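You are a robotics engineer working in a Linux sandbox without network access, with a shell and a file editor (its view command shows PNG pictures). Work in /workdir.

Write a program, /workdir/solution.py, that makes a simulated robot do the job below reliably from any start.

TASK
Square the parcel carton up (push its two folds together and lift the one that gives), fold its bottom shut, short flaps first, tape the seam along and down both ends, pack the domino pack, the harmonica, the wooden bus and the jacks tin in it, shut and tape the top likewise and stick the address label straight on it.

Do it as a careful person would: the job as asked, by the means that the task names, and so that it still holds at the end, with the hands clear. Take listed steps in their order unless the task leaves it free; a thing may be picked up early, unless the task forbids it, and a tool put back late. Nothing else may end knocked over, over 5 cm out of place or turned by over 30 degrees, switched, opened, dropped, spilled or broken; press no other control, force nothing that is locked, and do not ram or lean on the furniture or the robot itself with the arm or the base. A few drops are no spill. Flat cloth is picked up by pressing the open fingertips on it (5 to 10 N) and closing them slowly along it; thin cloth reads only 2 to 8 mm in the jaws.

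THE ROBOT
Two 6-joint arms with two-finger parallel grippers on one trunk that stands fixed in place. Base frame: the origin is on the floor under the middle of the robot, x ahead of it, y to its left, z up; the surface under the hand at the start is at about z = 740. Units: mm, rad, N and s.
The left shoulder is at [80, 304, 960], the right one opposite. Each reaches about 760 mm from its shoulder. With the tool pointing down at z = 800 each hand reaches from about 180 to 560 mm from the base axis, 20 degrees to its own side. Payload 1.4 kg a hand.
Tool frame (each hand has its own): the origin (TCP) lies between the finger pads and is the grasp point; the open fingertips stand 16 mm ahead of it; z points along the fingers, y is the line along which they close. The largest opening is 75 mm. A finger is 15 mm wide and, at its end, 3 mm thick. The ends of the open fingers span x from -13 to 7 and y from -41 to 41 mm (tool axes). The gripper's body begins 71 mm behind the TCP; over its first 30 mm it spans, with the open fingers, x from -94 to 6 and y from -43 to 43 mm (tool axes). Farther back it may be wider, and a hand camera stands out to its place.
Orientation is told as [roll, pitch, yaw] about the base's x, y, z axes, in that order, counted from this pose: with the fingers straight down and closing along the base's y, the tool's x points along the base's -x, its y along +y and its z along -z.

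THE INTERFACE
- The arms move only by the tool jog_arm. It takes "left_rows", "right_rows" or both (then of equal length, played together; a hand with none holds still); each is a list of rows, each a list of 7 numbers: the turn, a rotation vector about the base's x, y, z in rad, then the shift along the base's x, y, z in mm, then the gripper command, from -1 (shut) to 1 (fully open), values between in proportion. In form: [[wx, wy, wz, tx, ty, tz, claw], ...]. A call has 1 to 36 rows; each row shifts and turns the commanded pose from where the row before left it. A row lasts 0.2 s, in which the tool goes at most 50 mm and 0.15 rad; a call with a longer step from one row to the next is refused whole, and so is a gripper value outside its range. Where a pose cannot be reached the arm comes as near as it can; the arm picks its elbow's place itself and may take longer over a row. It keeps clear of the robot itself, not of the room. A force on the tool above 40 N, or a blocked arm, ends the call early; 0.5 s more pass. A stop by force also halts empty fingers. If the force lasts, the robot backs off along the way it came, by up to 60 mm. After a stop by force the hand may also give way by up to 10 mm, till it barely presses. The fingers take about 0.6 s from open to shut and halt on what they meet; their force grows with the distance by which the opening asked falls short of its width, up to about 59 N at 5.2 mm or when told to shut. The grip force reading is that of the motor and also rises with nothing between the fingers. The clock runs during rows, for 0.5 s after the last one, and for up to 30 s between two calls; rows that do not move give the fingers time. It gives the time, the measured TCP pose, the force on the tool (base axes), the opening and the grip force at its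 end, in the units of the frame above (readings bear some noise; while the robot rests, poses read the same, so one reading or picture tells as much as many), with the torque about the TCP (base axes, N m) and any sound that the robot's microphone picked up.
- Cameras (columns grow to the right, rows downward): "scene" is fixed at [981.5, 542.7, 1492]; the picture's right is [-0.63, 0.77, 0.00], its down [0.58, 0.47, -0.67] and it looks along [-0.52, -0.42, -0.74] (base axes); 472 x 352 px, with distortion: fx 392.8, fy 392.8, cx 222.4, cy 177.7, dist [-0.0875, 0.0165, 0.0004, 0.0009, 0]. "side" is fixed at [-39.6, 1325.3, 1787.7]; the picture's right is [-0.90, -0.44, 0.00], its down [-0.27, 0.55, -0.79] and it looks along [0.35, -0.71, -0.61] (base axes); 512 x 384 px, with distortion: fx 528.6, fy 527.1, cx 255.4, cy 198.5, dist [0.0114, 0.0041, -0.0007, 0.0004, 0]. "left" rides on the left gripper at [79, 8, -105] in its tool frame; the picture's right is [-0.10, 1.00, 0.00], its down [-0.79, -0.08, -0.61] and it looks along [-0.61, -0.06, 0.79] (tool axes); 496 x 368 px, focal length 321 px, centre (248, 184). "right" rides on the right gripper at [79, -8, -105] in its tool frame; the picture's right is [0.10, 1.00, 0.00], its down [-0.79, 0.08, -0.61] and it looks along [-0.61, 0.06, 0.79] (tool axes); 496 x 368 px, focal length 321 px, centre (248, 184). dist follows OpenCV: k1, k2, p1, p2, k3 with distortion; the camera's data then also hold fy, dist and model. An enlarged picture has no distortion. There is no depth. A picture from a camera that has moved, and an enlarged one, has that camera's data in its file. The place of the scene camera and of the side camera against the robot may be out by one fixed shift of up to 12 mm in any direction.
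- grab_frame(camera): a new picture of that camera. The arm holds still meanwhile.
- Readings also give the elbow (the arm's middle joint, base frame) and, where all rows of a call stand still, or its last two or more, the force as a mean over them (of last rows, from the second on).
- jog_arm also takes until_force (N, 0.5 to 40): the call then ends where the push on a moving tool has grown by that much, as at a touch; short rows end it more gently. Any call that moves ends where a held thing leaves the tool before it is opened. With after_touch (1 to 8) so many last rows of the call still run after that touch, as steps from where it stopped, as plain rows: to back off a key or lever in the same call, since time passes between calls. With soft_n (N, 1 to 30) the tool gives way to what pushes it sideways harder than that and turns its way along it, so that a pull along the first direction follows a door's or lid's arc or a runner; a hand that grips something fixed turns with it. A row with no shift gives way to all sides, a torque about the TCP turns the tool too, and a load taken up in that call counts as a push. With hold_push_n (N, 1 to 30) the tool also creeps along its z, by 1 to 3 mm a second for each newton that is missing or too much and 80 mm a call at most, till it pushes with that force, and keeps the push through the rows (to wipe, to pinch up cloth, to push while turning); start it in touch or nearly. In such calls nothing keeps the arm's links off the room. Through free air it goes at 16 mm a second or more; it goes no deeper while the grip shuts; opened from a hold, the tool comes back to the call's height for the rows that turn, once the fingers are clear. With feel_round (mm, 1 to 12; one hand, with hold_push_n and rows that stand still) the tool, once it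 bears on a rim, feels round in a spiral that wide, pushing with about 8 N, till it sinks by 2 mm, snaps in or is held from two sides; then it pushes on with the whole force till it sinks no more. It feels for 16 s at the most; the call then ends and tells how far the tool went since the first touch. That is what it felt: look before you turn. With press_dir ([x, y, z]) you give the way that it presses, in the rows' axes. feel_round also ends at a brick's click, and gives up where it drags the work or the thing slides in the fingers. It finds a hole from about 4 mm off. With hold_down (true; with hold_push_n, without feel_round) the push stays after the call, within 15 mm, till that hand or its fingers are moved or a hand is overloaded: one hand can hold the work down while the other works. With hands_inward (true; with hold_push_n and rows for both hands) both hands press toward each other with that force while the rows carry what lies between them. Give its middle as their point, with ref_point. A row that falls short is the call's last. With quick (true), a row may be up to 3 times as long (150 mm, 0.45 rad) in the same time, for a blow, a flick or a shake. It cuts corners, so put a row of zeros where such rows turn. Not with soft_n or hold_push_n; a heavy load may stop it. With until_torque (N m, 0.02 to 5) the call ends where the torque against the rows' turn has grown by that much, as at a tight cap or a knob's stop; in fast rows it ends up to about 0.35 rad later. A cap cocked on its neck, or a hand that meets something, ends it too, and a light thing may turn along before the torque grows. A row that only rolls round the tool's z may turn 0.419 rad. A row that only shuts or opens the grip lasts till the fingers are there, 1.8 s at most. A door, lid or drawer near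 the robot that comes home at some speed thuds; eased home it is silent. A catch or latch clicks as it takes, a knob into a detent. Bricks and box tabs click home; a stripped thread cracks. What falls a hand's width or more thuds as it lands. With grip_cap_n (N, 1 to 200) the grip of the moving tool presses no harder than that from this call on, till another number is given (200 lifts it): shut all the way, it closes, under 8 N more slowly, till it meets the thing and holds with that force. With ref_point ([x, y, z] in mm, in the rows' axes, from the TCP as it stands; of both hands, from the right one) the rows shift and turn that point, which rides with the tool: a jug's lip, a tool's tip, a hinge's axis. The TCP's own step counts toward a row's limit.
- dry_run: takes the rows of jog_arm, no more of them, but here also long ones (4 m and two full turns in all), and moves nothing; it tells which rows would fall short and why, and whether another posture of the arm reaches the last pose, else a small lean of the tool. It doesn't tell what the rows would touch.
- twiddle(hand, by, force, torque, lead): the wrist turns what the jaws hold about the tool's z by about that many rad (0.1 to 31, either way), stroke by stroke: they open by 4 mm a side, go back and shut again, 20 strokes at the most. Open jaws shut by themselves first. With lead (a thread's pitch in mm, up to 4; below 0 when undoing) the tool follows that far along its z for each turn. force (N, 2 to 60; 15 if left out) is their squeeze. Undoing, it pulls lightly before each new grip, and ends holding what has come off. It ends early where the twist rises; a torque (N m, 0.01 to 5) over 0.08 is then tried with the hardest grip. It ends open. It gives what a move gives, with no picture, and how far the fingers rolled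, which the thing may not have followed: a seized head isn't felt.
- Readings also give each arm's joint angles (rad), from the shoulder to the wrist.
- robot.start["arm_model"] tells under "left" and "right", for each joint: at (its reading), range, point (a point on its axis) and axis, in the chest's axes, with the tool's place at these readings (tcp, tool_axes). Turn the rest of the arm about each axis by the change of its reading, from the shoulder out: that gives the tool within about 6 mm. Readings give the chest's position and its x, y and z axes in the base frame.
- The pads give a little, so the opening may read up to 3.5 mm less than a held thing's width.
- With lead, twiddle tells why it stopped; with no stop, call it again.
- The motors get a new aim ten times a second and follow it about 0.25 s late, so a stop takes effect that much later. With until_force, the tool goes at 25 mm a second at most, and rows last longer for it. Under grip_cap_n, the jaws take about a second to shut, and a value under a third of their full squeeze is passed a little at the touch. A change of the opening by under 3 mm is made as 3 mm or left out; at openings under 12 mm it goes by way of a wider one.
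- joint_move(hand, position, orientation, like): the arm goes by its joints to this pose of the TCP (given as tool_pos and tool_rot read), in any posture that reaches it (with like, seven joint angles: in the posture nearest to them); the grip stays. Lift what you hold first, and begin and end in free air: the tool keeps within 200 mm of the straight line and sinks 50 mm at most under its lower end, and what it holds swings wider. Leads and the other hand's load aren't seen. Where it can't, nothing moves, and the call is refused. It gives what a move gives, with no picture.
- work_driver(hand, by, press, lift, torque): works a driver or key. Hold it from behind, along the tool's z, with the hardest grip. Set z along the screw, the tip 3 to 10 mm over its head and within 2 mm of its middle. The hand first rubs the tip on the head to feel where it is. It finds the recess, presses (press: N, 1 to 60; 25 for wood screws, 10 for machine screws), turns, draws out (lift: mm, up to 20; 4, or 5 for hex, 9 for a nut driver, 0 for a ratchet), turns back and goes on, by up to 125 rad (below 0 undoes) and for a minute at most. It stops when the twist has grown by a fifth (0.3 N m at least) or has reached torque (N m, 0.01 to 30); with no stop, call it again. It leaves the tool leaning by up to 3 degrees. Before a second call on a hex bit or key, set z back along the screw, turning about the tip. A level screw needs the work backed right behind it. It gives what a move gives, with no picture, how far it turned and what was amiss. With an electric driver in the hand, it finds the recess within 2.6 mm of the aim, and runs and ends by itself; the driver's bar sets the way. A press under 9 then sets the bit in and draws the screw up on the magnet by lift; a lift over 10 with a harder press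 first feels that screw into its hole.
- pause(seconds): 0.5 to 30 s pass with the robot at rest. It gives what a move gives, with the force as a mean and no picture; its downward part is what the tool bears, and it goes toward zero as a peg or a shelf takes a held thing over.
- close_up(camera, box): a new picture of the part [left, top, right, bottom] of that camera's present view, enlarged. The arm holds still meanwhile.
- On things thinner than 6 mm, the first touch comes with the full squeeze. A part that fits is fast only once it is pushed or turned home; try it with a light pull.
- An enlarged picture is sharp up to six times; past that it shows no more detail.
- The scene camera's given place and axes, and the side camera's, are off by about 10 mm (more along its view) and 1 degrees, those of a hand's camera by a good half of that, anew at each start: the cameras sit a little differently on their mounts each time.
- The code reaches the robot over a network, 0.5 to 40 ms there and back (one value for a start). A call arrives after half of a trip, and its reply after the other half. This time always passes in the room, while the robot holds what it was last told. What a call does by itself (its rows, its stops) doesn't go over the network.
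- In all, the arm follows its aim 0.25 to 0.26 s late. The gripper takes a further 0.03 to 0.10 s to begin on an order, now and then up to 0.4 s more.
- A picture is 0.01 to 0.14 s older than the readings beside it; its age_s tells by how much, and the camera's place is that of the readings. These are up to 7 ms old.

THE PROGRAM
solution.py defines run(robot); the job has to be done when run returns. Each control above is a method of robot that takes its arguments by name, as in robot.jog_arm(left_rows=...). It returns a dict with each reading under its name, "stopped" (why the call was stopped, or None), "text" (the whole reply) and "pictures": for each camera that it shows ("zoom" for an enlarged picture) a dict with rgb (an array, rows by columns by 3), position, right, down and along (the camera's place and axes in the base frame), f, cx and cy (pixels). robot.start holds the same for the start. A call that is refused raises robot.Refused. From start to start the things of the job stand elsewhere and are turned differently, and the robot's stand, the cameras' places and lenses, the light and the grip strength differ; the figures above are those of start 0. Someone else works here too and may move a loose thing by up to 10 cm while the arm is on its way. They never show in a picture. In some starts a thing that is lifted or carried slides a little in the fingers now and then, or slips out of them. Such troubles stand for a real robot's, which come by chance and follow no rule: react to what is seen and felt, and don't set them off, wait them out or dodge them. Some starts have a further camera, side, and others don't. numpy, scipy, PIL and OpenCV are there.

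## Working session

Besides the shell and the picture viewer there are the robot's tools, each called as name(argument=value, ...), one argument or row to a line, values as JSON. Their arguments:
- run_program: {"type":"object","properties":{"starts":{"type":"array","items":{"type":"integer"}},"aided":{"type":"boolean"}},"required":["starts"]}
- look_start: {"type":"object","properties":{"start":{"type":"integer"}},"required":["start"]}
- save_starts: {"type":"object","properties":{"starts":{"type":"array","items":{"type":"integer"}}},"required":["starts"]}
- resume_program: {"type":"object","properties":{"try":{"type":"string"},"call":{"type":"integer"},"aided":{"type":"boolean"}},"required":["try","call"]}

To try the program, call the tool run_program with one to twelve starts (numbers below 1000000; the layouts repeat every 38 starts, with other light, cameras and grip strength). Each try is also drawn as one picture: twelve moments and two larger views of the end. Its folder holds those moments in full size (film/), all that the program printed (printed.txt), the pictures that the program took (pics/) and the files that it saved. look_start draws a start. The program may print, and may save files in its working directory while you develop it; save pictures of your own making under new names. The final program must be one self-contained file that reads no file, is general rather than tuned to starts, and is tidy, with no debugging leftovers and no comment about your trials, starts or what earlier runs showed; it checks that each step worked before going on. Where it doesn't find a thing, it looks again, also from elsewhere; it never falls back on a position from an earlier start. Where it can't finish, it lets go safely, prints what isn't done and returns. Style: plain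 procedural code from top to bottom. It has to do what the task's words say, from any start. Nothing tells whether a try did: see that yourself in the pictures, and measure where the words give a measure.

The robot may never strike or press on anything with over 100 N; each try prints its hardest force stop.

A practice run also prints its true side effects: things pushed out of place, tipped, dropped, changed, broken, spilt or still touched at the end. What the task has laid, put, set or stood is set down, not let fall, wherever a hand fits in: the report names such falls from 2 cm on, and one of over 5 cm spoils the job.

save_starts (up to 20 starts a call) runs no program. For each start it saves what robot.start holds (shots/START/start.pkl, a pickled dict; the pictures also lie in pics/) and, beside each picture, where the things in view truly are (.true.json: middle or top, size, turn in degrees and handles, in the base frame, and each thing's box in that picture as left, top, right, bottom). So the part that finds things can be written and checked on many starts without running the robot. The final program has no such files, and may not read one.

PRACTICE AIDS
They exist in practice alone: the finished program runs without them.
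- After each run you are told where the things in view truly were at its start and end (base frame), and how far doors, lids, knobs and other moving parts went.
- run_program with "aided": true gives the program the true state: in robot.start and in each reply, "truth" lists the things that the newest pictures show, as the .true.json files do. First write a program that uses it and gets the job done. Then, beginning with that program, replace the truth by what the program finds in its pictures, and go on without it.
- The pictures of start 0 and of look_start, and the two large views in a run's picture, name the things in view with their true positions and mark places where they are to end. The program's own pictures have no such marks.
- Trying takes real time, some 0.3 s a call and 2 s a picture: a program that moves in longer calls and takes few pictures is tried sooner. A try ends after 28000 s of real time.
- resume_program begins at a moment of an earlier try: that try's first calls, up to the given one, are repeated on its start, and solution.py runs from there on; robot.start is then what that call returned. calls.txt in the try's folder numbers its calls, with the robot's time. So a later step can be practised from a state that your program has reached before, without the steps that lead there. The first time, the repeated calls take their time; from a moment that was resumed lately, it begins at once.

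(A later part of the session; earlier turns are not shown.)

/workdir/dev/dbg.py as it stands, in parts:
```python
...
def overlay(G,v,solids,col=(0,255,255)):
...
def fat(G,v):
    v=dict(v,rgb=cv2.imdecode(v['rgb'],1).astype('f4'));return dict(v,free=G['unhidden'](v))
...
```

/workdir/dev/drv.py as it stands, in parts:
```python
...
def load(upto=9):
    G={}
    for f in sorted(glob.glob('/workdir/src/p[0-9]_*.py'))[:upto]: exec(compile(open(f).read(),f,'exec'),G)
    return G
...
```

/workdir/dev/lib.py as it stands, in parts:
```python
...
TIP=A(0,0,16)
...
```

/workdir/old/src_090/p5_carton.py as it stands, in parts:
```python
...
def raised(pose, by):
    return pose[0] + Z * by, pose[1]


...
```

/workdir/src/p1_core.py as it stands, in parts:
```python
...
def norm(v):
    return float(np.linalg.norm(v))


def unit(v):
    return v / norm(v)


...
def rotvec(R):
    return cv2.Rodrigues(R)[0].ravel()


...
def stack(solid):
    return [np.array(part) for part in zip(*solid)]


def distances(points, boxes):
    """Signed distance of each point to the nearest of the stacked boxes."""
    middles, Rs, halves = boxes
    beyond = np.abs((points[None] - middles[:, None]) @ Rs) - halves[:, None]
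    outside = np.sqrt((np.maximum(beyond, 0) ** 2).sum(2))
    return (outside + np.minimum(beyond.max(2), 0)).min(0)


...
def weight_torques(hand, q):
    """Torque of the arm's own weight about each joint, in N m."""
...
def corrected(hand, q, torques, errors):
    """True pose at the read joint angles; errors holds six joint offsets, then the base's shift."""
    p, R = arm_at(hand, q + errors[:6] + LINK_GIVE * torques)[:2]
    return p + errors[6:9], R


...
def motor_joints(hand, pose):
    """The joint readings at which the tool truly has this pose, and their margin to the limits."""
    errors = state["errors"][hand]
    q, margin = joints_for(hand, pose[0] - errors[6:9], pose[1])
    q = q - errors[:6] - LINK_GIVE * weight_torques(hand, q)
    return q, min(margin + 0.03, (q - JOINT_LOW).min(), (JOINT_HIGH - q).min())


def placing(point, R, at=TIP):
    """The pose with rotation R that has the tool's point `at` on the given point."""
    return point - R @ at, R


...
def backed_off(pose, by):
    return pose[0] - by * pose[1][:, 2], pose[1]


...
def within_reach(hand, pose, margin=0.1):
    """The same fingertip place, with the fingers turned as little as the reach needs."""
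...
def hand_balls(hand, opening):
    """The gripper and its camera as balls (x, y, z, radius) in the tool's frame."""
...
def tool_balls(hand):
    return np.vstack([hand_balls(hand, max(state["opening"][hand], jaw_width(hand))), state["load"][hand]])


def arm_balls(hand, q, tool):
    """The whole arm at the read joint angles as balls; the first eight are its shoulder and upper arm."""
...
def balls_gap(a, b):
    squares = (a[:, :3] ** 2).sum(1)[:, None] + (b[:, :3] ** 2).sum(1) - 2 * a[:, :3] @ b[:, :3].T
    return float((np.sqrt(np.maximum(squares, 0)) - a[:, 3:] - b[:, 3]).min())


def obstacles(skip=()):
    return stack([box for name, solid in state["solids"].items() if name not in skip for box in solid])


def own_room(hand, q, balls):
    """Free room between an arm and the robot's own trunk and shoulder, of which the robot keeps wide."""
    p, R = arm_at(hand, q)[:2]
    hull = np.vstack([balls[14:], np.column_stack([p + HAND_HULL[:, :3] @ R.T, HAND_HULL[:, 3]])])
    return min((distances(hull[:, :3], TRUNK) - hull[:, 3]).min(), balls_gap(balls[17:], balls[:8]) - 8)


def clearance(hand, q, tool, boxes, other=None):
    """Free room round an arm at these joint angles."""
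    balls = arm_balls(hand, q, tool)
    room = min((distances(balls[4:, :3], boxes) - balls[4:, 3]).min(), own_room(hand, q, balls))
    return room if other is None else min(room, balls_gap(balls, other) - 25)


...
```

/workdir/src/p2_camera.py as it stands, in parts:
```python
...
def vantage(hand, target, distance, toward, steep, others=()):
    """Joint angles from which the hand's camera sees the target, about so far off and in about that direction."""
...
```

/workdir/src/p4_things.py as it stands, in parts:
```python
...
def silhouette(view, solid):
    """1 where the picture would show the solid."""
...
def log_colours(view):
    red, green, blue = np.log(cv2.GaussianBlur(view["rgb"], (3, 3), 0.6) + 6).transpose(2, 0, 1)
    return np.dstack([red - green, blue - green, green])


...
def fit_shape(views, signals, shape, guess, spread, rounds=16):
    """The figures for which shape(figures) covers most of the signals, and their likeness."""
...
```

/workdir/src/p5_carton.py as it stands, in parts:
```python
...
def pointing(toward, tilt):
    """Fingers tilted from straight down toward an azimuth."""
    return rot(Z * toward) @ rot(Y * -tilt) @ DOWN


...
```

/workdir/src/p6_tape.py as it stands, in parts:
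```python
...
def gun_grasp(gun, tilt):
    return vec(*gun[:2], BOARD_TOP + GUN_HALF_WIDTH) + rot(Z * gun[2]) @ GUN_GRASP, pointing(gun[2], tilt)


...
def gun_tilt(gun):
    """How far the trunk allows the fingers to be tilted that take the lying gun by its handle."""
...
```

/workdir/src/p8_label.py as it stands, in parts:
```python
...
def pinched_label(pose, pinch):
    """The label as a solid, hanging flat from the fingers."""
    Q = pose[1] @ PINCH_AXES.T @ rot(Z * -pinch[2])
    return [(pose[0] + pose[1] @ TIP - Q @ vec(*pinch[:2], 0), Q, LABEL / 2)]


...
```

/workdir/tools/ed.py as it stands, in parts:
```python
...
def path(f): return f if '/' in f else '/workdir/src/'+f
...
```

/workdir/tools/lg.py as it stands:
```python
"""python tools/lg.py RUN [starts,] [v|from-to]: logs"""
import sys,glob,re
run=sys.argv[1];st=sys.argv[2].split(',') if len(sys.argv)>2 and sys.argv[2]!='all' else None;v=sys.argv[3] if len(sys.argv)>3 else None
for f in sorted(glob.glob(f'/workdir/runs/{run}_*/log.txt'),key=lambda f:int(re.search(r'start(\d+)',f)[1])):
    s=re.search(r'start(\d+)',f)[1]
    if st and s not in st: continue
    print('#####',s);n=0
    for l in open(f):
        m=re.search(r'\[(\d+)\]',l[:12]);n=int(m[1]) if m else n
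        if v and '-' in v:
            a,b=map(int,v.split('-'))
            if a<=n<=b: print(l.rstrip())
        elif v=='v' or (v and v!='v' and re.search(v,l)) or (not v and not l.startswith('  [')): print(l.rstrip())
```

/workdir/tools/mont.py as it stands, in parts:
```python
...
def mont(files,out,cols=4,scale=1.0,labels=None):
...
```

View /workdir/v/a.png

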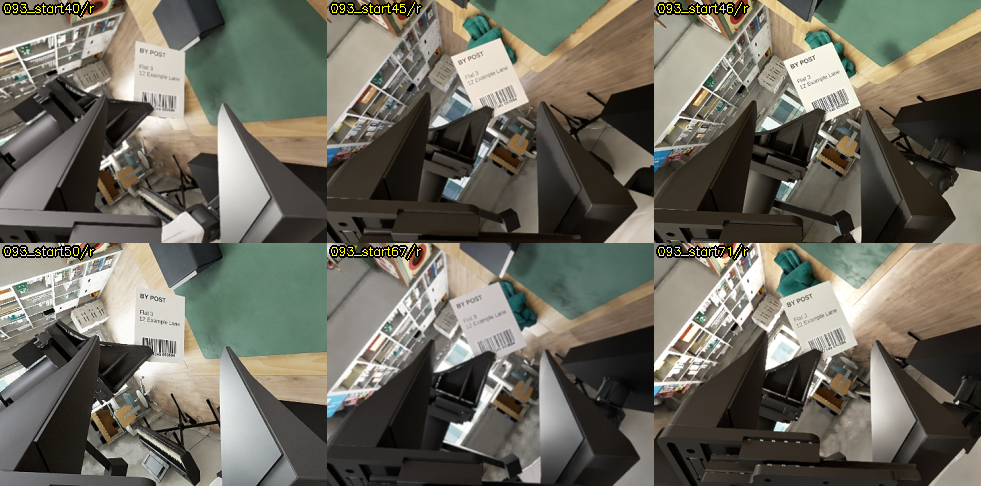

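```bash
cd /workdir; cat > /tmp/hl.py <<'E'
import sys;sys.path.insert(0,'/workdir/dev');sys.path.insert(0,'/workdir/tools')
from dbg import *;from mont import mont
G=load();ims=[];lab=[]
for f in sorted(glob.glob('/workdir/runs/093_*/rep/*hanging_label.pkl')):
    R=pickle.load(open(f,'rb'));G['state'].update(R['state']);v=fat(G,R['views'][0])
    s=G['signal'](v,["white"], ["board", "wood", "card", "shaded card"])
    print(v['other'] if not hasattr(v['other'],'shape') else v['other'].shape)
    x,y,_=G['state']['board']
    pose=G['placing'](G['vec'](390,y+190,1010),G['pointing'](0,0.2))
    v2=dict(v,rgb=np.dstack([s*127+128]*3))
    im=overlay(G,v2,[G['pinched_label'](pose,R['found'])]);
    v2=dict(v,rgb=im[...,::-1]);im=overlay(G,v2,[G['pinched_label'](pose,G['PINCH'])],(0,0,255))
    ims.append(im);lab.append(f[14:27])
mont(ims,'/workdir/v/a.png',3,0.66,lab)
E
python3 /tmp/hl.py | cut -c1-250; cat src/p2_camera.py
```

```text
(112, 4)
(112, 4)
(112, 4)
(112, 4)
(112, 4)
(112, 4)


# ---------------------------------------------------------------- pictures

def place_camera(view, errors):
    """The view with its camera's true place and axes; errors[9:] is the shift and turn of its mount."""
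    p, R = corrected(view["hand"], view["joints"], view["torques"], errors)
    offset, turned = view["mount"]
    return dict(view, tool=(p, R), eye=p + R @ (offset + errors[9:12]), axes=R @ rot(errors[12:15]) @ turned)


def project(view, points):
    """Pixel places and depths of points."""
    seen = (points - view["eye"]) @ view["axes"]
    return view["centre"] + view["focal"] * seen[..., :2] / np.maximum(seen[..., 2:], 1), seen[..., 2]


def sample(image, pixels, outside=0):
    flat = pixels.astype(np.float32).reshape(-1, pixels.shape[-2], 2)
    values = cv2.remap(image, flat, None, cv2.INTER_LINEAR, borderValue=(outside,) * 3)
    return values.reshape(pixels.shape[:-1] + image.shape[2:])


def rays_through(view, pixels):
    ones = np.ones(pixels.shape[:-1] + (1,))
    return np.concatenate([(pixels - view["centre"]) / view["focal"], ones], -1) @ view["axes"].T


def unhidden(view):
    """1 where the picture shows the room, 0 where the robot is in the way."""
    p, R = view["tool"]
    own = view["own"][view["own"][:, 2] > -100]
    balls = np.vstack([np.column_stack([p + own[:, :3] @ R.T, own[:, 3] + 3]), view["other"] + vec(0, 0, 0, 14)])
    height, width = view["rgb"].shape[:2]
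    rays = rays_through(view, np.dstack(np.meshgrid(np.arange(1.5, width, 4), np.arange(1.5, height, 4))))
    rays /= np.linalg.norm(rays, axis=2, keepdims=True)
    offsets = balls[:, :3] - view["eye"]
    free = (rays @ offsets.T < np.sqrt(np.abs((offsets ** 2).sum(1) - balls[:, 3] ** 2))).all(2)
    return cv2.resize(cv2.morphologyEx(free.astype(np.float32), cv2.MORPH_OPEN, np.ones((5, 5))), (width, height))


def make_view(hand, picture):
    p, R = read_pose(hand)
    q, other = joints_for(hand, p, R)[0], OTHER[hand]
    turned = axes(picture["right"], picture["down"], picture["along"])
    view = dict(hand=hand, joints=q, torques=weight_torques(hand, q), rgb=picture["rgb"].astype(np.float32),
                focal=picture["f"], centre=vec(picture["cx"], picture["cy"]) - 0.5,
                mount=(R.T @ (picture["position"] - p), R.T @ turned), own=hand_balls(hand, jaw_width(hand)),
                other=arm_balls(other, present_joints(other), hand_balls(other, jaw_width(other))))
    view = place_camera(view, state["errors"][hand])
    return dict(view, free=unhidden(view))


def snapshot(hand):
    return make_view(hand, command("grab_frame", camera=hand)["pictures"][hand])


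def vantage(hand, target, distance, toward, steep, others=()):
    """Joint angles from which the hand's camera sees the target, about so far off and in about that direction."""
    offset, turned = state["mount"][hand]
    sight = unit(turned @ vec(0, -0.2, 1))
    across = unit(Y - sight * sight[1])
    in_tool, here, options = axes(sight, across, cross(sight, across)), present_joints(hand), []
    for aside in np.arange(-1.6, 1.61, 0.4):
        for slope in np.clip(steep + vec(-0.4, -0.2, 0, 0.2), 0.3, 1.5):
            facing = rot(Z * (toward + aside)) @ rot(Y * slope)
            for roll in np.arange(-2, 2.1, 0.5):
                R = facing @ rot(X * roll) @ in_tool.T
                for scale in (0.8, 1, 1.2):
                    q, margin = motor_joints(hand, (target - facing[:, 0] * distance * scale - R @ offset, R))
                    cost = (aside * np.cos(slope)) ** 2 + 2 * (slope - steep) ** 2 + 3 * (scale - 1) ** 2
                    if margin > 0.12:
                        options.append((cost + 0.02 * norm(q - here) ** 2, *q))
    boxes, tool = obstacles(), tool_balls(hand)
    for option in sorted(options):
        q = vec(*option[1:])
        if clearance(hand, q, tool, boxes) > 25 and all(balls_gap(arm_balls(hand, q, tool), other) > 70 for other in others):
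            return q
    raise RuntimeError(f"the {hand} camera cannot be aimed at {target.round()}")


def look(targets, distance, toward=1.2, steep=0.95):
    """Views of the hands' targets; each hand looks inward by `toward` from straight ahead."""
    goals, taken = {}, [arm_balls(hand, present_joints(hand), tool_balls(hand)) for hand in HANDS if hand not in targets]
    for hand, target in targets.items():
        state["opening"][hand] = state["opening"][hand] if state["holding"][hand] else FULL_OPENING
        goals[hand] = vantage(hand, target, distance, -SIDE[hand] * toward, steep, taken)
        taken.append(arm_balls(hand, goals[hand], tool_balls(hand)))
    travel_joints(goals)
    return [snapshot(hand) for hand in targets]


def ground_grid(x_range, y_range, z, cell):
    xs, ys = np.meshgrid(np.arange(*x_range, cell), np.arange(*y_range, cell), indexing="ij")
    return np.stack([xs, ys, np.full(xs.shape, z)], -1).astype(float)


def evidence(views, images, points):
    """Sum over the views of their images at the points, and how many views see each point."""
    total, count = 0, 0
    for view, image in zip(views, images):
        pixels, depth = project(view, points)
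        seen = sample(view["free"], pixels) * (depth > 30)
        total, count = total + seen * sample(image, pixels), count + seen
    return total, count


def first_hits(view, pixels, boxes):
    """For each pixel the number of the stacked box that it shows, -1 for none."""
    middles, Rs, halves = boxes
    start, way = (view["eye"] - middles)[:, None] @ Rs, rays_through(view, pixels)[None] @ Rs + 1e-12
    one, two = (-halves[:, None] - start) / way, (halves[:, None] - start) / way
    enter, leave = np.minimum(one, two).max(2), np.maximum(one, two).min(2)
    enter = np.where((enter < leave) & (enter > 0), enter, np.inf)
    return np.where(np.isinf(enter.min(0)), -1, enter.argmin(0))


def edge_marks(solid, spacing):
    """Marks along all edges of a solid: box number, place in that box's half sizes, and the edge's axis."""
    marks = []
    for number, (_, _, half) in enumerate(solid):
        for axis in range(3):
            count = int(2 * half[axis] / spacing + 0.4)
            for along in (np.arange(count) + 0.5) / max(count, 1) * 2 - 1:
                marks += [(number, *np.roll([along, a, b], axis), axis) for a in (-1, 1) for b in (-1, 1)]
    marks = np.array(marks)
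    return marks[:, 0].astype(int), marks[:, 1:4], marks[:, 4].astype(int)


def mark_points(boxes, numbers, places):
    middles, Rs, halves = boxes
    return middles[numbers] + (Rs[numbers] @ (places * halves[numbers])[..., None])[..., 0]


def outline(view, solid, others, marks):
    """The marks on a solid's outline: box numbers, places, pixels, outward normals and the box of `others` behind."""
    numbers, places, axis = marks
    boxes = stack(solid + others)
    points = mark_points(boxes, numbers, places)
    pixels, depth = project(view, points)
    along = project(view, points + boxes[1][numbers, :, axis])[0] - pixels
    normals = along[:, ::-1] * vec(1, -1) / (np.linalg.norm(along, axis=1)[:, None] + 1e-9)
    keep = (depth > 30) & (sample(view["free"], pixels) > 0.9)
    numbers, places, pixels, normals = numbers[keep], places[keep], pixels[keep], normals[keep]
    one, two = (first_hits(view, pixels + s * 0.3 * normals, boxes) for s in (-1, 1))
    swap = two == numbers
    inner, outer = np.where(swap, two, one), np.where(swap, one, two)
    keep = (inner == numbers) & ((outer < 0) | (outer >= len(solid)))
    normals = np.where(swap[:, None], -normals, normals)
    return [part[keep] for part in (numbers, places, pixels, normals, np.maximum(outer - len(solid), -1))]


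def find_edges(view, signal, pixels, normals, reach):
    """Along each normal, where the signal drops from above to below zero: the pixel, and whether there is one."""
    if not len(pixels):
        return pixels, np.zeros(0, bool)
    steps = np.arange(-reach - 4, reach + 4.1, 0.5)
    line = pixels[:, None] + steps[None, :, None] * normals[:, None]
    sideways = (normals[:, ::-1] * vec(1, -1))[:, None]
    profile = sum(sample(signal, line + k * sideways) for k in (-1.5, 0, 1.5)) / 3
    sums, at, rows = np.cumsum(profile, 1), np.arange(8, len(steps) - 8), np.arange(len(pixels))
    contrast = np.minimum(sums[:, at - 1] - sums[:, at - 7], sums[:, at] - sums[:, at + 6]) / 6
    drop = profile[:, at - 2] - profile[:, at + 2]
    free = sample(view["free"], line)
    usable = (contrast > 0.1) & (free[:, at - 6] > 0.9) & (free[:, at + 6] > 0.9)
    worth = np.where(usable, drop * (1 - 0.4 * np.abs(steps[at]) / reach), 0)
    best = np.clip(worth.argmax(1), 1, len(at) - 2)
    before, peak, after = (drop[rows, best + k] for k in (-1, 0, 1))
    fine = np.clip(0.25 * (before - after) / np.minimum(before - 2 * peak + after, -1e-6), -0.5, 0.5)
    return pixels + (steps[at][best] + fine)[:, None] * normals, worth[rows, best] > 0.2


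def warmth(view):
    """About 1 on card and -1 on the green board."""
    red, green = view["rgb"][..., 0], view["rgb"][..., 1]
    return 8 * (red - green) / (red + green + 20)
```

View /workdir/v/a.png

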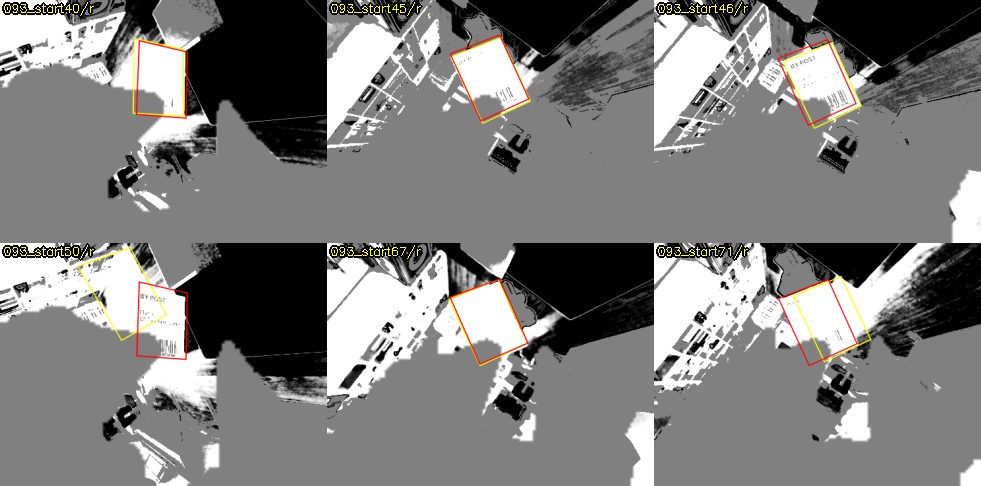

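```bash
cd /workdir; cat > /tmp/hl.py <<'E'
import sys;sys.path.insert(0,'/workdir/dev');sys.path.insert(0,'/workdir/tools')
from dbg import *;from mont import mont
G=load();ims=[];lab=[];globals().update({k:v for k,v in G.items() if k not in('load','overlay')})
def like_patch(view,solid):
    colours=log_colours(view)
    own=np.median(colours[(silhouette(view,solid)>0)&(view['free']>0.9)],0)
    alike=(np.abs(colours-own)<vec(0.035,0.035,0.09)).all(2).astype(np.float32)
    alike=cv2.morphologyEx(cv2.morphologyEx(alike,cv2.MORPH_OPEN,np.ones((3,3))),cv2.MORPH_CLOSE,np.ones((13,13)))
    return (2*alike-1)*view['free']
for f in sorted(glob.glob('/workdir/runs/093_*/rep/*hanging_label.pkl')):
    R=pickle.load(open(f,'rb'));G['state'].update(R['state']);v=fat(G,R['views'][0])
    x,y,_=G['state']['board']
    pose=G['placing'](G['vec'](390,y+190,1010),G['pointing'](0,0.2))
    s=like_patch(v,pinched_label(pose,PINCH))
    found,q=fit_shape([v],[s],lambda f:pinched_label(pose,f),PINCH,vec(5,5,0.1))
    print(f[14:27],found*[1,1,57.3],q)
    v2=dict(v,rgb=np.dstack([s*60]*3)+v['rgb']*0.6+60)
    im=overlay(G,v2,[G['pinched_label'](pose,found)],(0,0,255));
    ims.append(im);lab.append(f[14:27])
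mont(ims,'/workdir/v/a.png',3,0.66,lab)
E
python3 /tmp/hl.py | cut -c1-250; python3 tools/lg.py 093 all "label q|degrees"
```

```text
093_start40/r [-32.8   8.8   0.3] 0.8696352911096501
093_start45/r [-30.4  11.8   0.4] 0.7434033665368105
093_start46/r [-29.1  18.4  -0.1] 0.6925088879668725
093_start50/r [-27.3   8.6   0.1] 0.8124361965874289
093_start67/r [-30.8  11.6  -1.3] 0.7497905387986593
093_start71/r [-32.8  14.6  -0.3] 0.7478318905914043
##### 40
[480] label q0.95 at [478.2 238.3] 0.6 err [ 3.8 -0.5] -0.1 tilt 0
[491] hanging label q0.94 [-37.   9.  -1.]
[509] label q0.93 at [428.1 -66.1] 16.3 err [ 2.  -1.1] 0.5 tilt 0
[523] label q0.94 at [428.1 -66.7] 15.9 err [ 1.  -1.7] 0.1 tilt 0
!! [523] The label lies 4 degrees off the seam's line.
##### 45
[430] label q0.97 at [566.8 413.1] 1.0 err [-1.7  1.8] 0.1 tilt 0
[440] hanging label q0.93 [-31.  15.  -0.]
[459] label q0.93 at [452.4  34.1] 13.4 err [-0.1 -1.4] 0.5 tilt 0
[473] label q0.92 at [452.8  34.6] 12.7 err [ 0.2 -1.9] -0.1 tilt 0
!! [473] The label lies 1 degrees off the seam's line.
##### 46
[437] label q0.95 at [527.  241.5] -0.9 err [2.9 2.4] 0.3 tilt 0
[448] hanging label q0.89 [-28.  20.  -1.]
[466] label q0.91 at [434.5 -50.4] 19.2 err [ 0.5 -0.9] 0.4 tilt 0
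[480] label q0.90 at [434.9 -50.3] 19.3 err [ 0.9 -1.8] 0.5 tilt 0
!! [480] The label lies 0 degrees off the seam's line.
##### 50
[404] label q0.87 at [495.3 384.2] -2.4 err [4.7 1.6] -0.2 tilt 0
[414] hanging label q0.87 [-78.   3. -34.]
[432] label q0.83 at [361.5 -70.9] -8.1 err [4.1 2.1] 5.1 tilt 0
[446] label q0.85 at [361.9 -73.6] -13.1 err [ 3.5 -0.5] 0.1 tilt 0
!! [446] The label lies 34 degrees off the seam's line.
##### 52
##### 67
[380] label q0.97 at [477.1 238.8] -0.1 err [5.1 1.3] -0.0 tilt 0
[391] hanging label q0.96 [-34.  13.  -1.]
[409] label q0.94 at [413.6 -52.7] 18.1 err [ 1.3 -0.3] 0.2 tilt 0
[423] label q0.94 at [414.  -52.1] 18.6 err [ 1.7 -0.7] 0.7 tilt 0
!! [423] The label lies 4 degrees off the seam's line.
##### 71
[434] label q0.97 at [618.7 333.6] -0.7 err [2.8 2.1] 0.2 tilt 0
[445] hanging label q0.91 [-31.  35.  -1.]
[463] label q0.95 at [423.4 -29.4] 16.0 err [-1.5 -0.4] -1.1 tilt 0
[477] label q0.94 at [423.8 -28.9] 15.6 err [-1.2  0.2] -1.6 tilt 0
!! [477] The label lies 2 degrees off the seam's line.
##### 72
```

View /workdir/v/a.png

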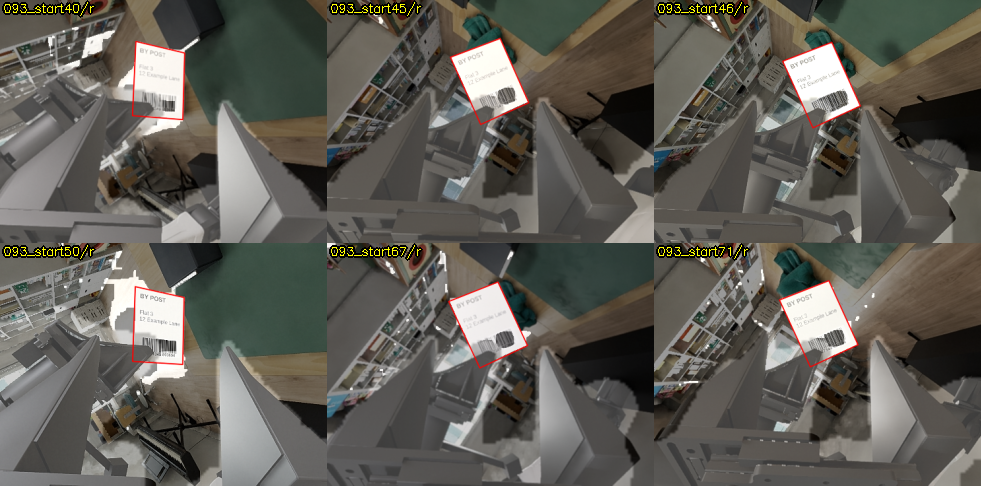

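```bash
cd /workdir; cat > /tmp/hl2.py <<'E'
import sys;sys.path.insert(0,'/workdir/dev');sys.path.insert(0,'/workdir/tools')
from dbg import *
G=load();globals().update({k:v for k,v in G.items() if k not in('load','overlay')})
for f in sorted(glob.glob('/workdir/runs/093_*/rep/*hanging_label.pkl')):
  R=pickle.load(open(f,'rb'));state.update(R['state'])
  for (hx,hy,hz,tw,st) in((390,190,1010,1.57,0.5),(400,130,975,1.2,0.85),(410,150,975,1.1,0.8)):
    x,y,_=state['board']
    pose=placing(vec(hx,y+hy,hz),pointing(0,0.2));ql,ml=motor_joints('left',pose)
    G['present_joints']=lambda h:PARKED if h=='right' else ql
    G['jaw_width']=lambda h:0 if h=='left' else 75
    lab=pinched_label(pose,PINCH)[0]
    try: q=vantage('right',lab[0],300,tw,st,[arm_balls('left',ql,tool_balls('left'))])
    except RuntimeError as e: print(e);continue
    p,Rr=corrected('right',q,weight_torques('right',q),state['errors']['right']);eye=p+Rr@state['mount']['right'][0]
    P=lab[0]+(CORNERS[::2]*lab[2])@lab[1].T;H=eye+(P-eye)*((749-eye[2])/(P-eye)[:,2])[:,None]
    d=unit(lab[0]-eye)
    print(f[18:25],'board %d %d'%(x,y),'ml %.2f'%ml,'clr %d'%clearance('left',ql,tool_balls('left'),obstacles()),'inc %.2f'%abs(d@lab[1][:,2]),'x %d..%d y %d..%d'%(H[:,0].min()-x,H[:,0].max()-x,H[:,1].min()-y,H[:,1].max()-y))
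E
timeout 200 python3 /tmp/hl2.py; python3 tools/lg.py 093 50 "!!"; python3 tools/lg.py 093 50 335-352 | cut -c1-200
```

```text
start40 board 409 -71 ml 0.14 clr 99 inc 0.88 x -154..171 y 412..1089
start40 board 409 -71 ml 0.20 clr 66 inc 0.62 x -33..187 y 221..396
start40 board 409 -71 ml 0.21 clr 75 inc 0.62 x -2..224 y 246..435
start45 board 502 100 ml 0.21 clr 86 inc 0.96 x -320..148 y 523..2988
start45 board 502 100 ml 0.33 clr 104 inc 0.62 x -127..93 y 221..396
start45 board 502 100 ml 0.32 clr 104 inc 0.62 x -96..131 y 246..435
start46 board 447 -68 ml 0.13 clr 100 inc 0.96 x -264..203 y 523..2990
start46 board 447 -68 ml 0.17 clr 65 inc 0.47 x -17..208 y 200..335
start46 board 447 -68 ml 0.19 clr 74 inc 0.62 x -41..186 y 246..435
start50 board 411 75 ml 0.20 clr 86 inc 0.88 x -156..169 y 412..1088
start50 board 411 75 ml 0.32 clr 107 inc 0.74 x -28..241 y 256..592
start50 board 411 75 ml 0.31 clr 106 inc 0.74 x 11..295 y 282..659
start67 board 403 -72 ml 0.10 clr 101 inc 0.96 x -220..247 y 522..2982
start67 board 403 -72 ml 0.15 clr 59 inc 0.62 x -27..193 y 221..396
start67 board 403 -72 ml 0.16 clr 65 inc 0.62 x 2..230 y 246..435
start71 board 544 22 ml 0.18 clr 90 inc 0.96 x -362..106 y 522..2982
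start71 board 544 22 ml 0.28 clr 114 inc 0.62 x -169..51 y 221..396
start71 board 544 22 ml 0.28 clr 111 inc 0.62 x -138..89 y 246..435
##### 50
!! [348] Could not tape the top: there is no free way for the right hand tape:113 tape_seam:159 take_gun:66 travel:473 travel_joints:447 require:24
!! [446] The label lies 34 degrees off the seam's line.
##### 50
  [335] l l [415. -38. 844.] F[-5.  9. 11.] w0.3
  [337] lr l [390.  18. 898.] F[0. 0. 2.] w0.3 r [ 470. -156.  833.] F[ 2. -0.  1.] w0.0
  [338] lr l [374.  58. 993.] F[-0. -0. -3.] w74.9 r [ 394. -177. 1005.] F[1. 0. 2.] w74.9
  [339] lr l [ 307.   86. 1079.] F[-2.  0. -1.] w74.9 r [ 347. -222. 1087.] F[-0.  1.  0.] w74.9
[341] carton q0.71 [('dom',[2,-4,-26],0,0),('har',[4,-45,-30],0,0),('woo',[3,43,-28],0,0),('jac',[2,-2,2],66,0)] on bottom [427.4 -64.6] 25.7 sh 90.0 fl [90. 90. 50. 53.] | err [-0.   0.7 -0.2] 0.4 wz
=== [341] tape the top  t=998 real=1180 cpu=82
  [342] r r [ 334. -388. 1045.] F[-1.  0. -1.] w74.9
  [343] l l [371. -64. 944.] F[-2.  3. -1.] w74.9
  [344] l l [366. -97. 933.] F[-1.  3. -1.] w74.9
  [345] l l [ 371. -104.  858.] F[-2.  0.  7.] w74.9
  [346] l l [ 367. -100.  844.] F[ 1. -1. 17.] w74.9
  [347] r r [ 340. -260.  940.] F[1. 0. 1.] w74.9
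[348] gun q0.83 [ 390.8 -222.2   -0. ]
!! [348] Could not tape the top: there is no free way for the right hand tape:113 tape_seam:159 take_gun:66 travel:473 travel_joints:447 require:24
  [349] l l [ 367. -100.  844.] F[ 1. -2. 17.] w74.9
  [350] l l [309. -62. 908.] F[ 0.  2. -2.] w74.9
  [351] r r [ 340. -260.  940.] F[ 1. -0.  1.] w74.9
  [352] r r [ 342. -280. 1045.] F[-0.  0. -2.] w74.9
```

```bash
cd /workdir; python3 tools/lg.py 093 50 "gun q|carton q|room" | cut -c1-150 | sed -n '8,30p'; cat > /tmp/fw.py <<'E'
import sys;sys.path.insert(0,'/workdir/dev');sys.path.insert(0,'/workdir/tools')
from dbg import *
G=load();globals().update({k:v for k,v in G.items() if k not in('load','overlay')})
R=pickle.load(open('/workdir/runs/093_start50/rep/348_gun.pkl','rb'));state.update(R['state'])
gun=R['found'];tilt=gun_tilt(gun);print(gun,tilt,state['board'])
other=R['views'][0]['other']
for h in(65,48,0):
    q,m=motor_joints('right',raised(gun_grasp(gun,tilt),h));b=arm_balls('right',q,hand_balls('right',55))
    print(h,m,balls_gap(b,other),own_room('right',q,b),{k:round((distances(b[4:,:3],stack(s))-b[4:,3]).min()) for k,s in state['solids'].items()})
E
python3 /tmp/fw.py; cat src/p5_carton.py | sed -n 1,200p
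```

```text
[122] carton q0.76 on flaps [406.4 -41. ] 20.3 sh 90.0 fl [90. 90. 65.  1.] | err [1.9 1.7 0.2] -1.0 wz -1.00 TRUE sh 89.0 fl [91, 92, 52, 0]
[134] carton q0.74 on flaps [408.7 -43.4] 19.5 sh 90.0 fl [90. 90. 85. 84.] | err [1.2 3.3 0.2] -1.7 wz -1.00 TRUE sh 87.4 fl [91, 92, 52, 52]
[141] gun q0.83 [ 385.6 -221.7   -0. ]
[145] gun q0.45 at [ 384.3 -223.6] -1.1 err [-1.7  1.5] -1.0 tilt 0
[152] held gun q0.95 [3.1 2.6 5.3] err centre [2.8 4.1 2.5] handle [2.3 4.6 2.1] tilt 0.1
[179] carton q0.73 on flaps [409.6 -42.7] 19.9 sh 90.0 fl [90. 90. 86. 85.] | err [3.1 2.  0.1] -1.3 wz -1.00 TRUE sh 87.5 fl [91, 92, 90, 90]
[192] carton q0.81 on bottom [403.9   1.1] 19.2 sh 90.0 fl [0. 0. 1. 1.] | err [ 1.   1.6 -0.2] 0.2 wz 1.00 TRUE sh 87.5 fl [1, 0, 2, 2]
[212] carton q0.79 [('har',[3,-45,-30],0,0)] on bottom [404.   2.] 19.2 sh 90.0 fl [0. 0. 1. 1.] | err [ 1.1  2.5 -0.2] 0.2 wz 1.00 TRUE sh 87.5 fl [1
[233] carton q0.78 [('har',[3,-45,-30],0,0),('woo',[2,42,-28],1,0)] on bottom [404.    0.4] 19.5 sh 90.0 fl [0. 0. 1. 1.] | err [ 1.1  0.9 -0.2] 0.5 w
[254] carton q0.74 [('dom',[2,-5,-26],1,0),('har',[3,-45,-30],0,0),('woo',[2,42,-28],1,0)] on bottom [403.3   1.5] 19.0 sh 90.0 fl [0. 0. 1. 1.] | err
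[289] carton q0.75 [('dom',[2,-5,-26],1,0),('har',[3,-45,-30],0,0),('woo',[2,42,-28],1,0),('jac',[3,-3,2],67,0)] on bottom [404.4   1.4] 19.3 sh 90.0 
[299] carton q0.72 [('dom',[2,-5,-26],0,0),('har',[3,-46,-30],0,0),('woo',[2,42,-28],0,0),('jac',[3,-3,2],66,0)] on bottom [426.4  10.9] 88.4 sh 90.0 
[307] carton q0.83 [('dom',[2,-5,-26],0,0),('har',[3,-46,-30],0,0),('woo',[2,42,-28],0,0),('jac',[3,-2,2],66,0)] on bottom [426.5  10.7] 88.3 sh 90.0 
[317] carton q0.68 [('dom',[2,-5,-26],1,0),('har',[4,-45,-30],0,0),('woo',[2,43,-28],0,0),('jac',[3,-2,2],67,0)] on bottom [424.7 -57.4] 25.7 sh 90.0 
[317] taping room q10.74 [420.  -49.2  40. ]
[329] carton q0.76 [('dom',[2,-4,-26],0,0),('har',[4,-45,-30],0,0),('woo',[2,42,-28],0,0),('jac',[3,-2,2],66,0)] on bottom [425.5 -59.4] 25.4 sh 90.0 
[341] carton q0.71 [('dom',[2,-4,-26],0,0),('har',[4,-45,-30],0,0),('woo',[3,43,-28],0,0),('jac',[2,-2,2],66,0)] on bottom [427.4 -64.6] 25.7 sh 90.0 
[348] gun q0.83 [ 390.8 -222.2   -0. ]
[358] carton q0.77 [('dom',[3,-4,-26],0,0),('har',[4,-45,-30],0,0),('woo',[3,43,-28],0,0),('jac',[2,-2,2],66,0)] on bottom [417.5 -55.6] 21.2 sh 91.6 
[364] gun q0.88 [ 392.  -221.3   -0. ]
[368] gun q0.43 at [ 392.5 -224. ] -1.9 err [1.5 0.1] -0.8 tilt 0
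[375] held gun q0.95 [1.1 1.2 3.6] err centre [3.7 1.8 0.4] handle [4.2 1.8 1.1] tilt 0.2
[402] carton q0.73 [('dom',[1,-5,-26],0,0),('har',[4,-45,-30],0,0),('woo',[2,43,-29],0,0),('jac',[3,-2,2],66,0)] on bottom [416.1 -54.7] 20.9 sh 91.6 
[ 390.8 -222.2   -0. ] 0.8 [411.8  75.8  -0. ]
65 0.2754075683713193 23.248658082956737 23.073371923460144 {'table': 78, 'beyond': 309, 'carton': 22, 'label': 547, 'feeder': 530, 'gun': 29}
48 0.24298339497051735 25.740616599948595 22.562981117316895 {'table': 61, 'beyond': 303, 'carton': 20, 'label': 545, 'feeder': 527, 'gun': 16}
0 0.19064339559385735 37.560244320393956 22.200387394519346 {'table': 12, 'beyond': 288, 'carton': 7, 'label': 541, 'feeder': 522, 'gun': 10}


# ---------------------------------------------------------------- the carton
# A carton is told by its stance and eight figures: x, y, yaw, the angle between its walls, and the
# folds of the two short and the two long flaps at the end that is worked on.

SQUARE, FLAT_SHEAR = np.pi / 2, 0.035
HALF_LONG, HALF_SHORT = (LONG + CARD) / 2, (SHORT + CARD) / 2
HINGE_RISE = (SHORT_WALL / 2, SHORT_WALL / 2, LONG_WALL / 2, LONG_WALL / 2)
RIM = -LONG_WALL / 2 - FLAP
LOWER_FINGER = vec(0, -FULL_OPENING / 2, 16)


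def carton_frame(stance, figures):
    """The carton's middle, its long way, the way across, and the way to the end that is worked on."""
    x, y, yaw, shear = figures[:4]
    along = heading(yaw)
    if stance == "lying":
        return vec(x, y, BOARD_TOP + CARD / 2 + HALF_SHORT * np.sin(shear)), along, Z, cross(Z, along)
    height = LONG_WALL / 2 + (FLAP if stance == "on flaps" else CARD / 2)
    return vec(x, y, BOARD_TOP + height), along, cross(along, Z), Z


def walls(stance, figures):
    """Middle and outward direction of the two short and the two long walls."""
    middle, along, across, _ = carton_frame(stance, figures)
    sine, cosine = np.sin(figures[3]), np.cos(figures[3])
    return ([(middle + s * HALF_LONG * along, s * (along * sine + across * cosine)) for s in (1, -1)]
            + [(middle + s * HALF_SHORT * (across * sine - along * cosine), s * across) for s in (1, -1)])


def carton_solid(stance, figures):
    up, solid = carton_frame(stance, figures)[3], []
    other_end = SQUARE if stance == "on bottom" else 0
    for (middle, out), rise, length, fold in zip(walls(stance, figures), HINGE_RISE, (SHORT, SHORT, LONG, LONG), figures[4:]):
        edge = cross(up, out)
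        solid.append((middle, axes(out, edge, up), vec(CARD / 2, length / 2 + CARD / 2, rise)))
        for way, angle in ((up, fold), (-up, other_end)):
            flap, face = way * np.cos(angle) - out * np.sin(angle), out * np.cos(angle) + way * np.sin(angle)
            solid.append((middle + way * rise + flap * FLAP / 2, axes(face, edge, flap), vec(CARD, length - 6, FLAP) / 2))
    return solid


def expect_carton(stance=None, place=None, yaw=None, shear=None, short=None, long=None):
    """Note what a step should have made of the carton."""
    figures = state["carton"][1].copy()
    for part, value in ((slice(0, 2), place), (2, yaw), (3, shear), (slice(4, 6), short), (slice(6, 8), long)):
        if value is not None:
            figures[part] = value
    state["carton"] = stance or state["carton"][0], figures
    state["solids"]["carton"] = carton_solid(*state["carton"])


def doubt_carton():
    """Till it is seen again, keep clear of the carton both as it should be and as it was."""
    state["solids"]["carton"] = carton_solid(*state["carton"]) + carton_solid(*state["seen"])


def card_signal(view):
    """The view and its signal for card; as card and wood look alike, the part over the board counts most."""
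    over_board = cv2.erode(silhouette(view, board_solid(*state["board"])), np.ones((7, 7)))
    view = dict(view, free=view["free"] * np.where(over_board, 1, 0.25).astype(np.float32))
    card, other = ["card", "shaded card", "orange"], ["board", "white", "black", "steel"]
    return view, np.where(over_board, signal(view, card + ["wood"], other, ["gun"]), signal(view, card, other + ["wood"], ["gun"]))


def fit_carton(views, signals, stance, guess, spread, doubt):
    rough = fit_shape(views, signals, lambda f: carton_solid(stance, [*f, *guess[3:]]), guess[:3], doubt * vec(24, 24, 0.16), 10)[0]
    return stance, fit_shape(views, signals, lambda f: carton_solid(stance, f), vec(*rough, *guess[3:]), spread, 22)[0]


def see_carton(shear=0.0, short=0.0, long=0.0):
    """Measure the carton, which is as expected or still as last seen; the arguments tell how unsure its angles are."""
    guesses, views = [state["carton"], state["seen"]], []
    if guesses[0][0] == guesses[1][0] and (np.abs(guesses[0][1] - guesses[1][1]) < vec(30, 30, *[0.3] * 6)).all():
        guesses.pop()
    for toward, doubt in ((1.2, 1), (0.6, 4), (1.7, 6)):
        views += look({hand: carton_frame(*state["carton"])[0] + Z * 25 for hand in HANDS}, 450, toward)
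        weighted, signals = zip(*map(card_signal, views))
        fits = [fit_carton(weighted, signals, *guess, vec(6, 6, 0.04, shear, short, short, long, long), doubt) for guess in guesses]
        best = max(fits, key=lambda fit: covered(weighted, signals, carton_solid(*fit)))
        report("carton", views, best, likeness(weighted, signals, carton_solid(*best)))
        if likeness(weighted, signals, carton_solid(*best)) > 0.55:
            state["carton"] = state["seen"] = best
            state["views"] = views
            expect_carton()
            return best[1]
    raise RuntimeError("the carton is not where or how it should be")


def carton_place():
    return vec(*state["carton"][1][:2], wrap(state["carton"][1][2], np.pi))


def hinges(kind):
    """Each hand's short or long flap of the standing carton: its hinge's middle, the way out, and its number."""
    numbers = (0, 1) if kind == "short" else (2, 3)
    sides = walls(*state["carton"])
    chosen = {hand: max(numbers, key=lambda k: SIDE[hand] * sides[k][1][1]) for hand in HANDS}
    return {hand: (sides[k][0] + Z * HINGE_RISE[k], sides[k][1], k) for hand, k in chosen.items()}


def flap_face(hinge, fold):
    """The outward direction of a flap's outer face."""
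    return hinge[1] * np.cos(fold) + Z * np.sin(fold)


def on_flap(hinge, fold, radius, gap):
    return hinge[0] + flap_face(hinge, fold + SQUARE) * radius + flap_face(hinge, fold) * gap


def leaning_in(hand, out, lean):
    """Turns a tool that points down so that it leans against a face that looks along `out`."""
    return rot(Z * (azimuth(SIDE[hand] * out) - SQUARE)) @ rot(X * -SIDE[hand] * lean)


def pointing(toward, tilt):
    """Fingers tilted from straight down toward an azimuth."""
    return rot(Z * toward) @ rot(Y * -tilt) @ DOWN


def both(pose_of, *steps):
    return {hand: [pose_of(hand, *step) for step in steps] for hand in HANDS}


def work_place(yaw):
    """Where (x, y, yaw) the carton is put so that the hands reach it and it stays clear of gun and feeder."""
    x, y, _ = state["board"]
    return vec(max(420, x - 92), np.clip(0, y - 70, y + 40 + 60 * np.cos(yaw)), yaw)


def press_down(goals, force, at=TIP):
    """Bring fingertips down on a surface at about these poses; returns by how much it lay higher."""
    move({hand: [pose, pushing(hand, pose, -force * Z, at)] for hand, pose in goals.items()}, 4, wait=1)
    return {hand: (tool_pose(hand)[0] + tool_pose(hand)[1] @ at - p - R @ at)[2] for hand, (p, R) in goals.items()}


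def note_flat(flat):
    state["carton"] = state["seen"] = "lying", raised_tube(flat, FLAT_SHEAR)
    state["solids"]["carton"] = flat_solid(*flat)


def flat_place():
    """Where (x, y, yaw) the lying carton is, or would be if it were folded flat."""
    x, y, yaw, shear = state["carton"][1][:4]
    return vec(*(vec(x, y) - heading(yaw)[:2] * SHORT / 2 * (1 - np.cos(shear))), yaw - SQUARE)


def see_flat():
    """Measure the flat carton."""
    flat, views = flat_place(), []
    for toward, doubt in ((1.0, 1), (0.4, 4)):
        views += look({hand: vec(*flat[:2], BOARD_TOP) + Y * 60 * SIDE[hand] for hand in HANDS}, 360, toward, 1.2)
        weighted, signals = zip(*map(card_signal, views))
        found = fit_shape(weighted, signals, lambda f: flat_solid(*f), flat, vec(25, 25, 0.1) * doubt, 10)[0]
        found, quality = fit_shape(weighted, signals, lambda f: flat_solid(*f), found, vec(4, 4, 0.02), 10)
        report("flat", views, found, quality)
        if quality > 0.8:
            note_flat(found)
            return found
    raise RuntimeError("the flat carton is not to be seen")


def slide_flat(goal):
    """Slide the flat carton to the goal (x, y, yaw) under two fingertips."""
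    start = flat_place()

    def pose(hand, share, force=0, height=0):
        x, y, yaw = start + (goal - start) * share
        spot = vec(x, y, BOARD_TOP + 11 + height) + rot(Z * yaw) @ vec(-10, 120 * SIDE[hand], 0)
        return pushing(hand, within_reach(hand, placing(spot, pointing(-0.4 * SIDE[hand], 0.15)), 0.25), -force * Z)

    travel({hand: pose(hand, 0, height=45) for hand in HANDS}, opening=0)
    move(both(pose, (0,), (0, 6)), 6, wait=1)
    held = {hand: tip_place(hand) - pose(hand, 0)[0] for hand in HANDS}
    move(both(pose, *[(share, 6) for share in (0.25, 0.5, 0.75, 1)]), 10)
    for _ in range(2):
        lags = {hand: level(pose(hand, 1)[0] + held[hand] - tip_place(hand)) for hand in HANDS}
        play({hand: [(state["aim"][hand][0] + lags[hand], state["aim"][hand][1], 0)] for hand in HANDS}, 8, 0.12)
    move({hand: [within_reach(hand, raised(tool_pose(hand), by), margin) for by, margin in ((3, 0), (50, 0.1))] for hand in HANDS}, 15)
    note_flat(goal)


def pin_pose(flat, forward, height):
    """The left fingertip at the free rim of the flat carton's lower layer."""
    Q = rot(Z * flat[2])
    return placing(vec(*flat[:2], BOARD_TOP) + Q @ vec(RIM + forward, 65, height), Q @ rot(Y * -0.65) @ rot(Z * -SQUARE) @ DOWN)


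def shovel_pose(flat, inward, height, angle=0.0):
    """One open finger of the right hand at the fold that gives."""
    Q, lean, pitch = rot(Z * flat[2]), np.interp(angle, (0, 0.4), (0.58, 1)), np.interp(angle, (1.4, 1.75), (-0.45, 0.15))
    spot = vec(*flat[:2], BOARD_TOP) + Q @ vec(RIM + 30, inward - (LONG + SHORT) / 2, height)
    return placing(spot, Q @ rot(X * lean) @ rot(Y * pitch) @ DOWN, LOWER_FINGER)


def raised_tube(flat, shear):
    middle = flat[:2] + heading(flat[2] + SQUARE)[:2] * SHORT / 2 * (1 - np.cos(shear))
    return vec(*middle, flat[2] + SQUARE, shear, 0, 0, 0, 0)
```

```bash
cd /workdir; cat > /tmp/db.py <<'E'
import sys;sys.path.insert(0,'/workdir/dev');sys.path.insert(0,'/workdir/tools')
from dbg import *
G=load();globals().update({k:v for k,v in G.items() if k not in('load','overlay')})
R=pickle.load(open('/workdir/runs/093_start50/rep/348_gun.pkl','rb'));state.update(R['state'])
pose=placing(vec(367,-100,844),pointing(-0.15,0.75))
for p in(pose,raised(pose,55),raised(backed_off(pose,40),70)):
    w=within_reach('left',p);print(motor_joints('left',p),motor_joints('left',w)[1],w[0]+w[1]@TIP,norm(rotvec(w[1]@p[1].T)))
E
python3 /tmp/db.py; sed -n '349,351p' runs/093_start50/calls.txt | cut -c1-300; grep -n "def load" -A12 dev/drv.py; python3 tools/lg.py 093 72 "!!"; ls -la --time-style=full-iso src/p9_run.py runs/093_start50/calls.txt
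```

```text
(array([1.1, 0.6, 1.6, 0.4, 2.2, 0.8]), np.float64(0.9482006818033115)) 0.9482006818033115 [ 367. -100.  844.] 0.0
(array([1.1, 0.6, 1.5, 0.6, 2.2, 0.8]), np.float64(0.9482006818033115)) 0.9482006818033115 [ 367. -100.  899.] 0.0
(array([1.1, 0.5, 1.4, 0.7, 2.2, 0.8]), np.float64(0.7948782460668792)) 0.794878246066879 [340.  -95.9 943.3] 0.0
349 1027.2 s jog_arm
350 1029.0 s jog_arm
351 1030.5 s jog_arm
4:def load(upto=9):
5-    G={}
6-    for f in sorted(glob.glob('/workdir/src/p[0-9]_*.py'))[:upto]: exec(compile(open(f).read(),f,'exec'),G)
7-    return G
8-def pack(k): return dict(k,rgb=cv2.imencode('.png',k['rgb'])[1])
9-def unpack(k): return dict(k,rgb=cv2.imdecode(k['rgb'],1))
10-def survey(G,f,n=99):
11-    """views of a run-084 style recording"""
12-    V=pickle.load(open(f,'rb'));S=G['state'];H=G['HANDS'];T={};views=[]
13-    S.update(mount={},errors={h:np.zeros(15) for h in H},opening={h:75 for h in H},load={h:np.zeros((0,4)) for h in H})
14-    from lib import rpy_of
15-    for i in range(0,min(len(V),n),2):
16-        S['reading']={h+k:val for h,_,(p,R),_,_ in V[i:i+2] for k,val in(('_tool_pos',p),('_tool_rot',rpy_of(R)),('_grip_width',74.9))}
##### 72
!! [147] Could not tape the bottom: stopped in row 9 (right hand): the held thing left the tool; the commanded pose is now the measured one tape:113 tape_seam:160 travel:473 travel_joints:460 play:355 require:24
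!! [150] The gun has slipped from the fingers.
!! [201] Could not tape the bottom: the seam is not taped from end to end tape:115 require:24
!! [253] Could not tape the bottom: the seam is not taped from end to end tape:115 require:24
-rw-r--r-- 1 agent agent 9172 1970-01-01 00:00:00.000000000 +0000 runs/093_start50/calls.txt
-rw-r--r-- 1 agent agent 9058 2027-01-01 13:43:05.604658177 +0000 src/p9_run.py
```

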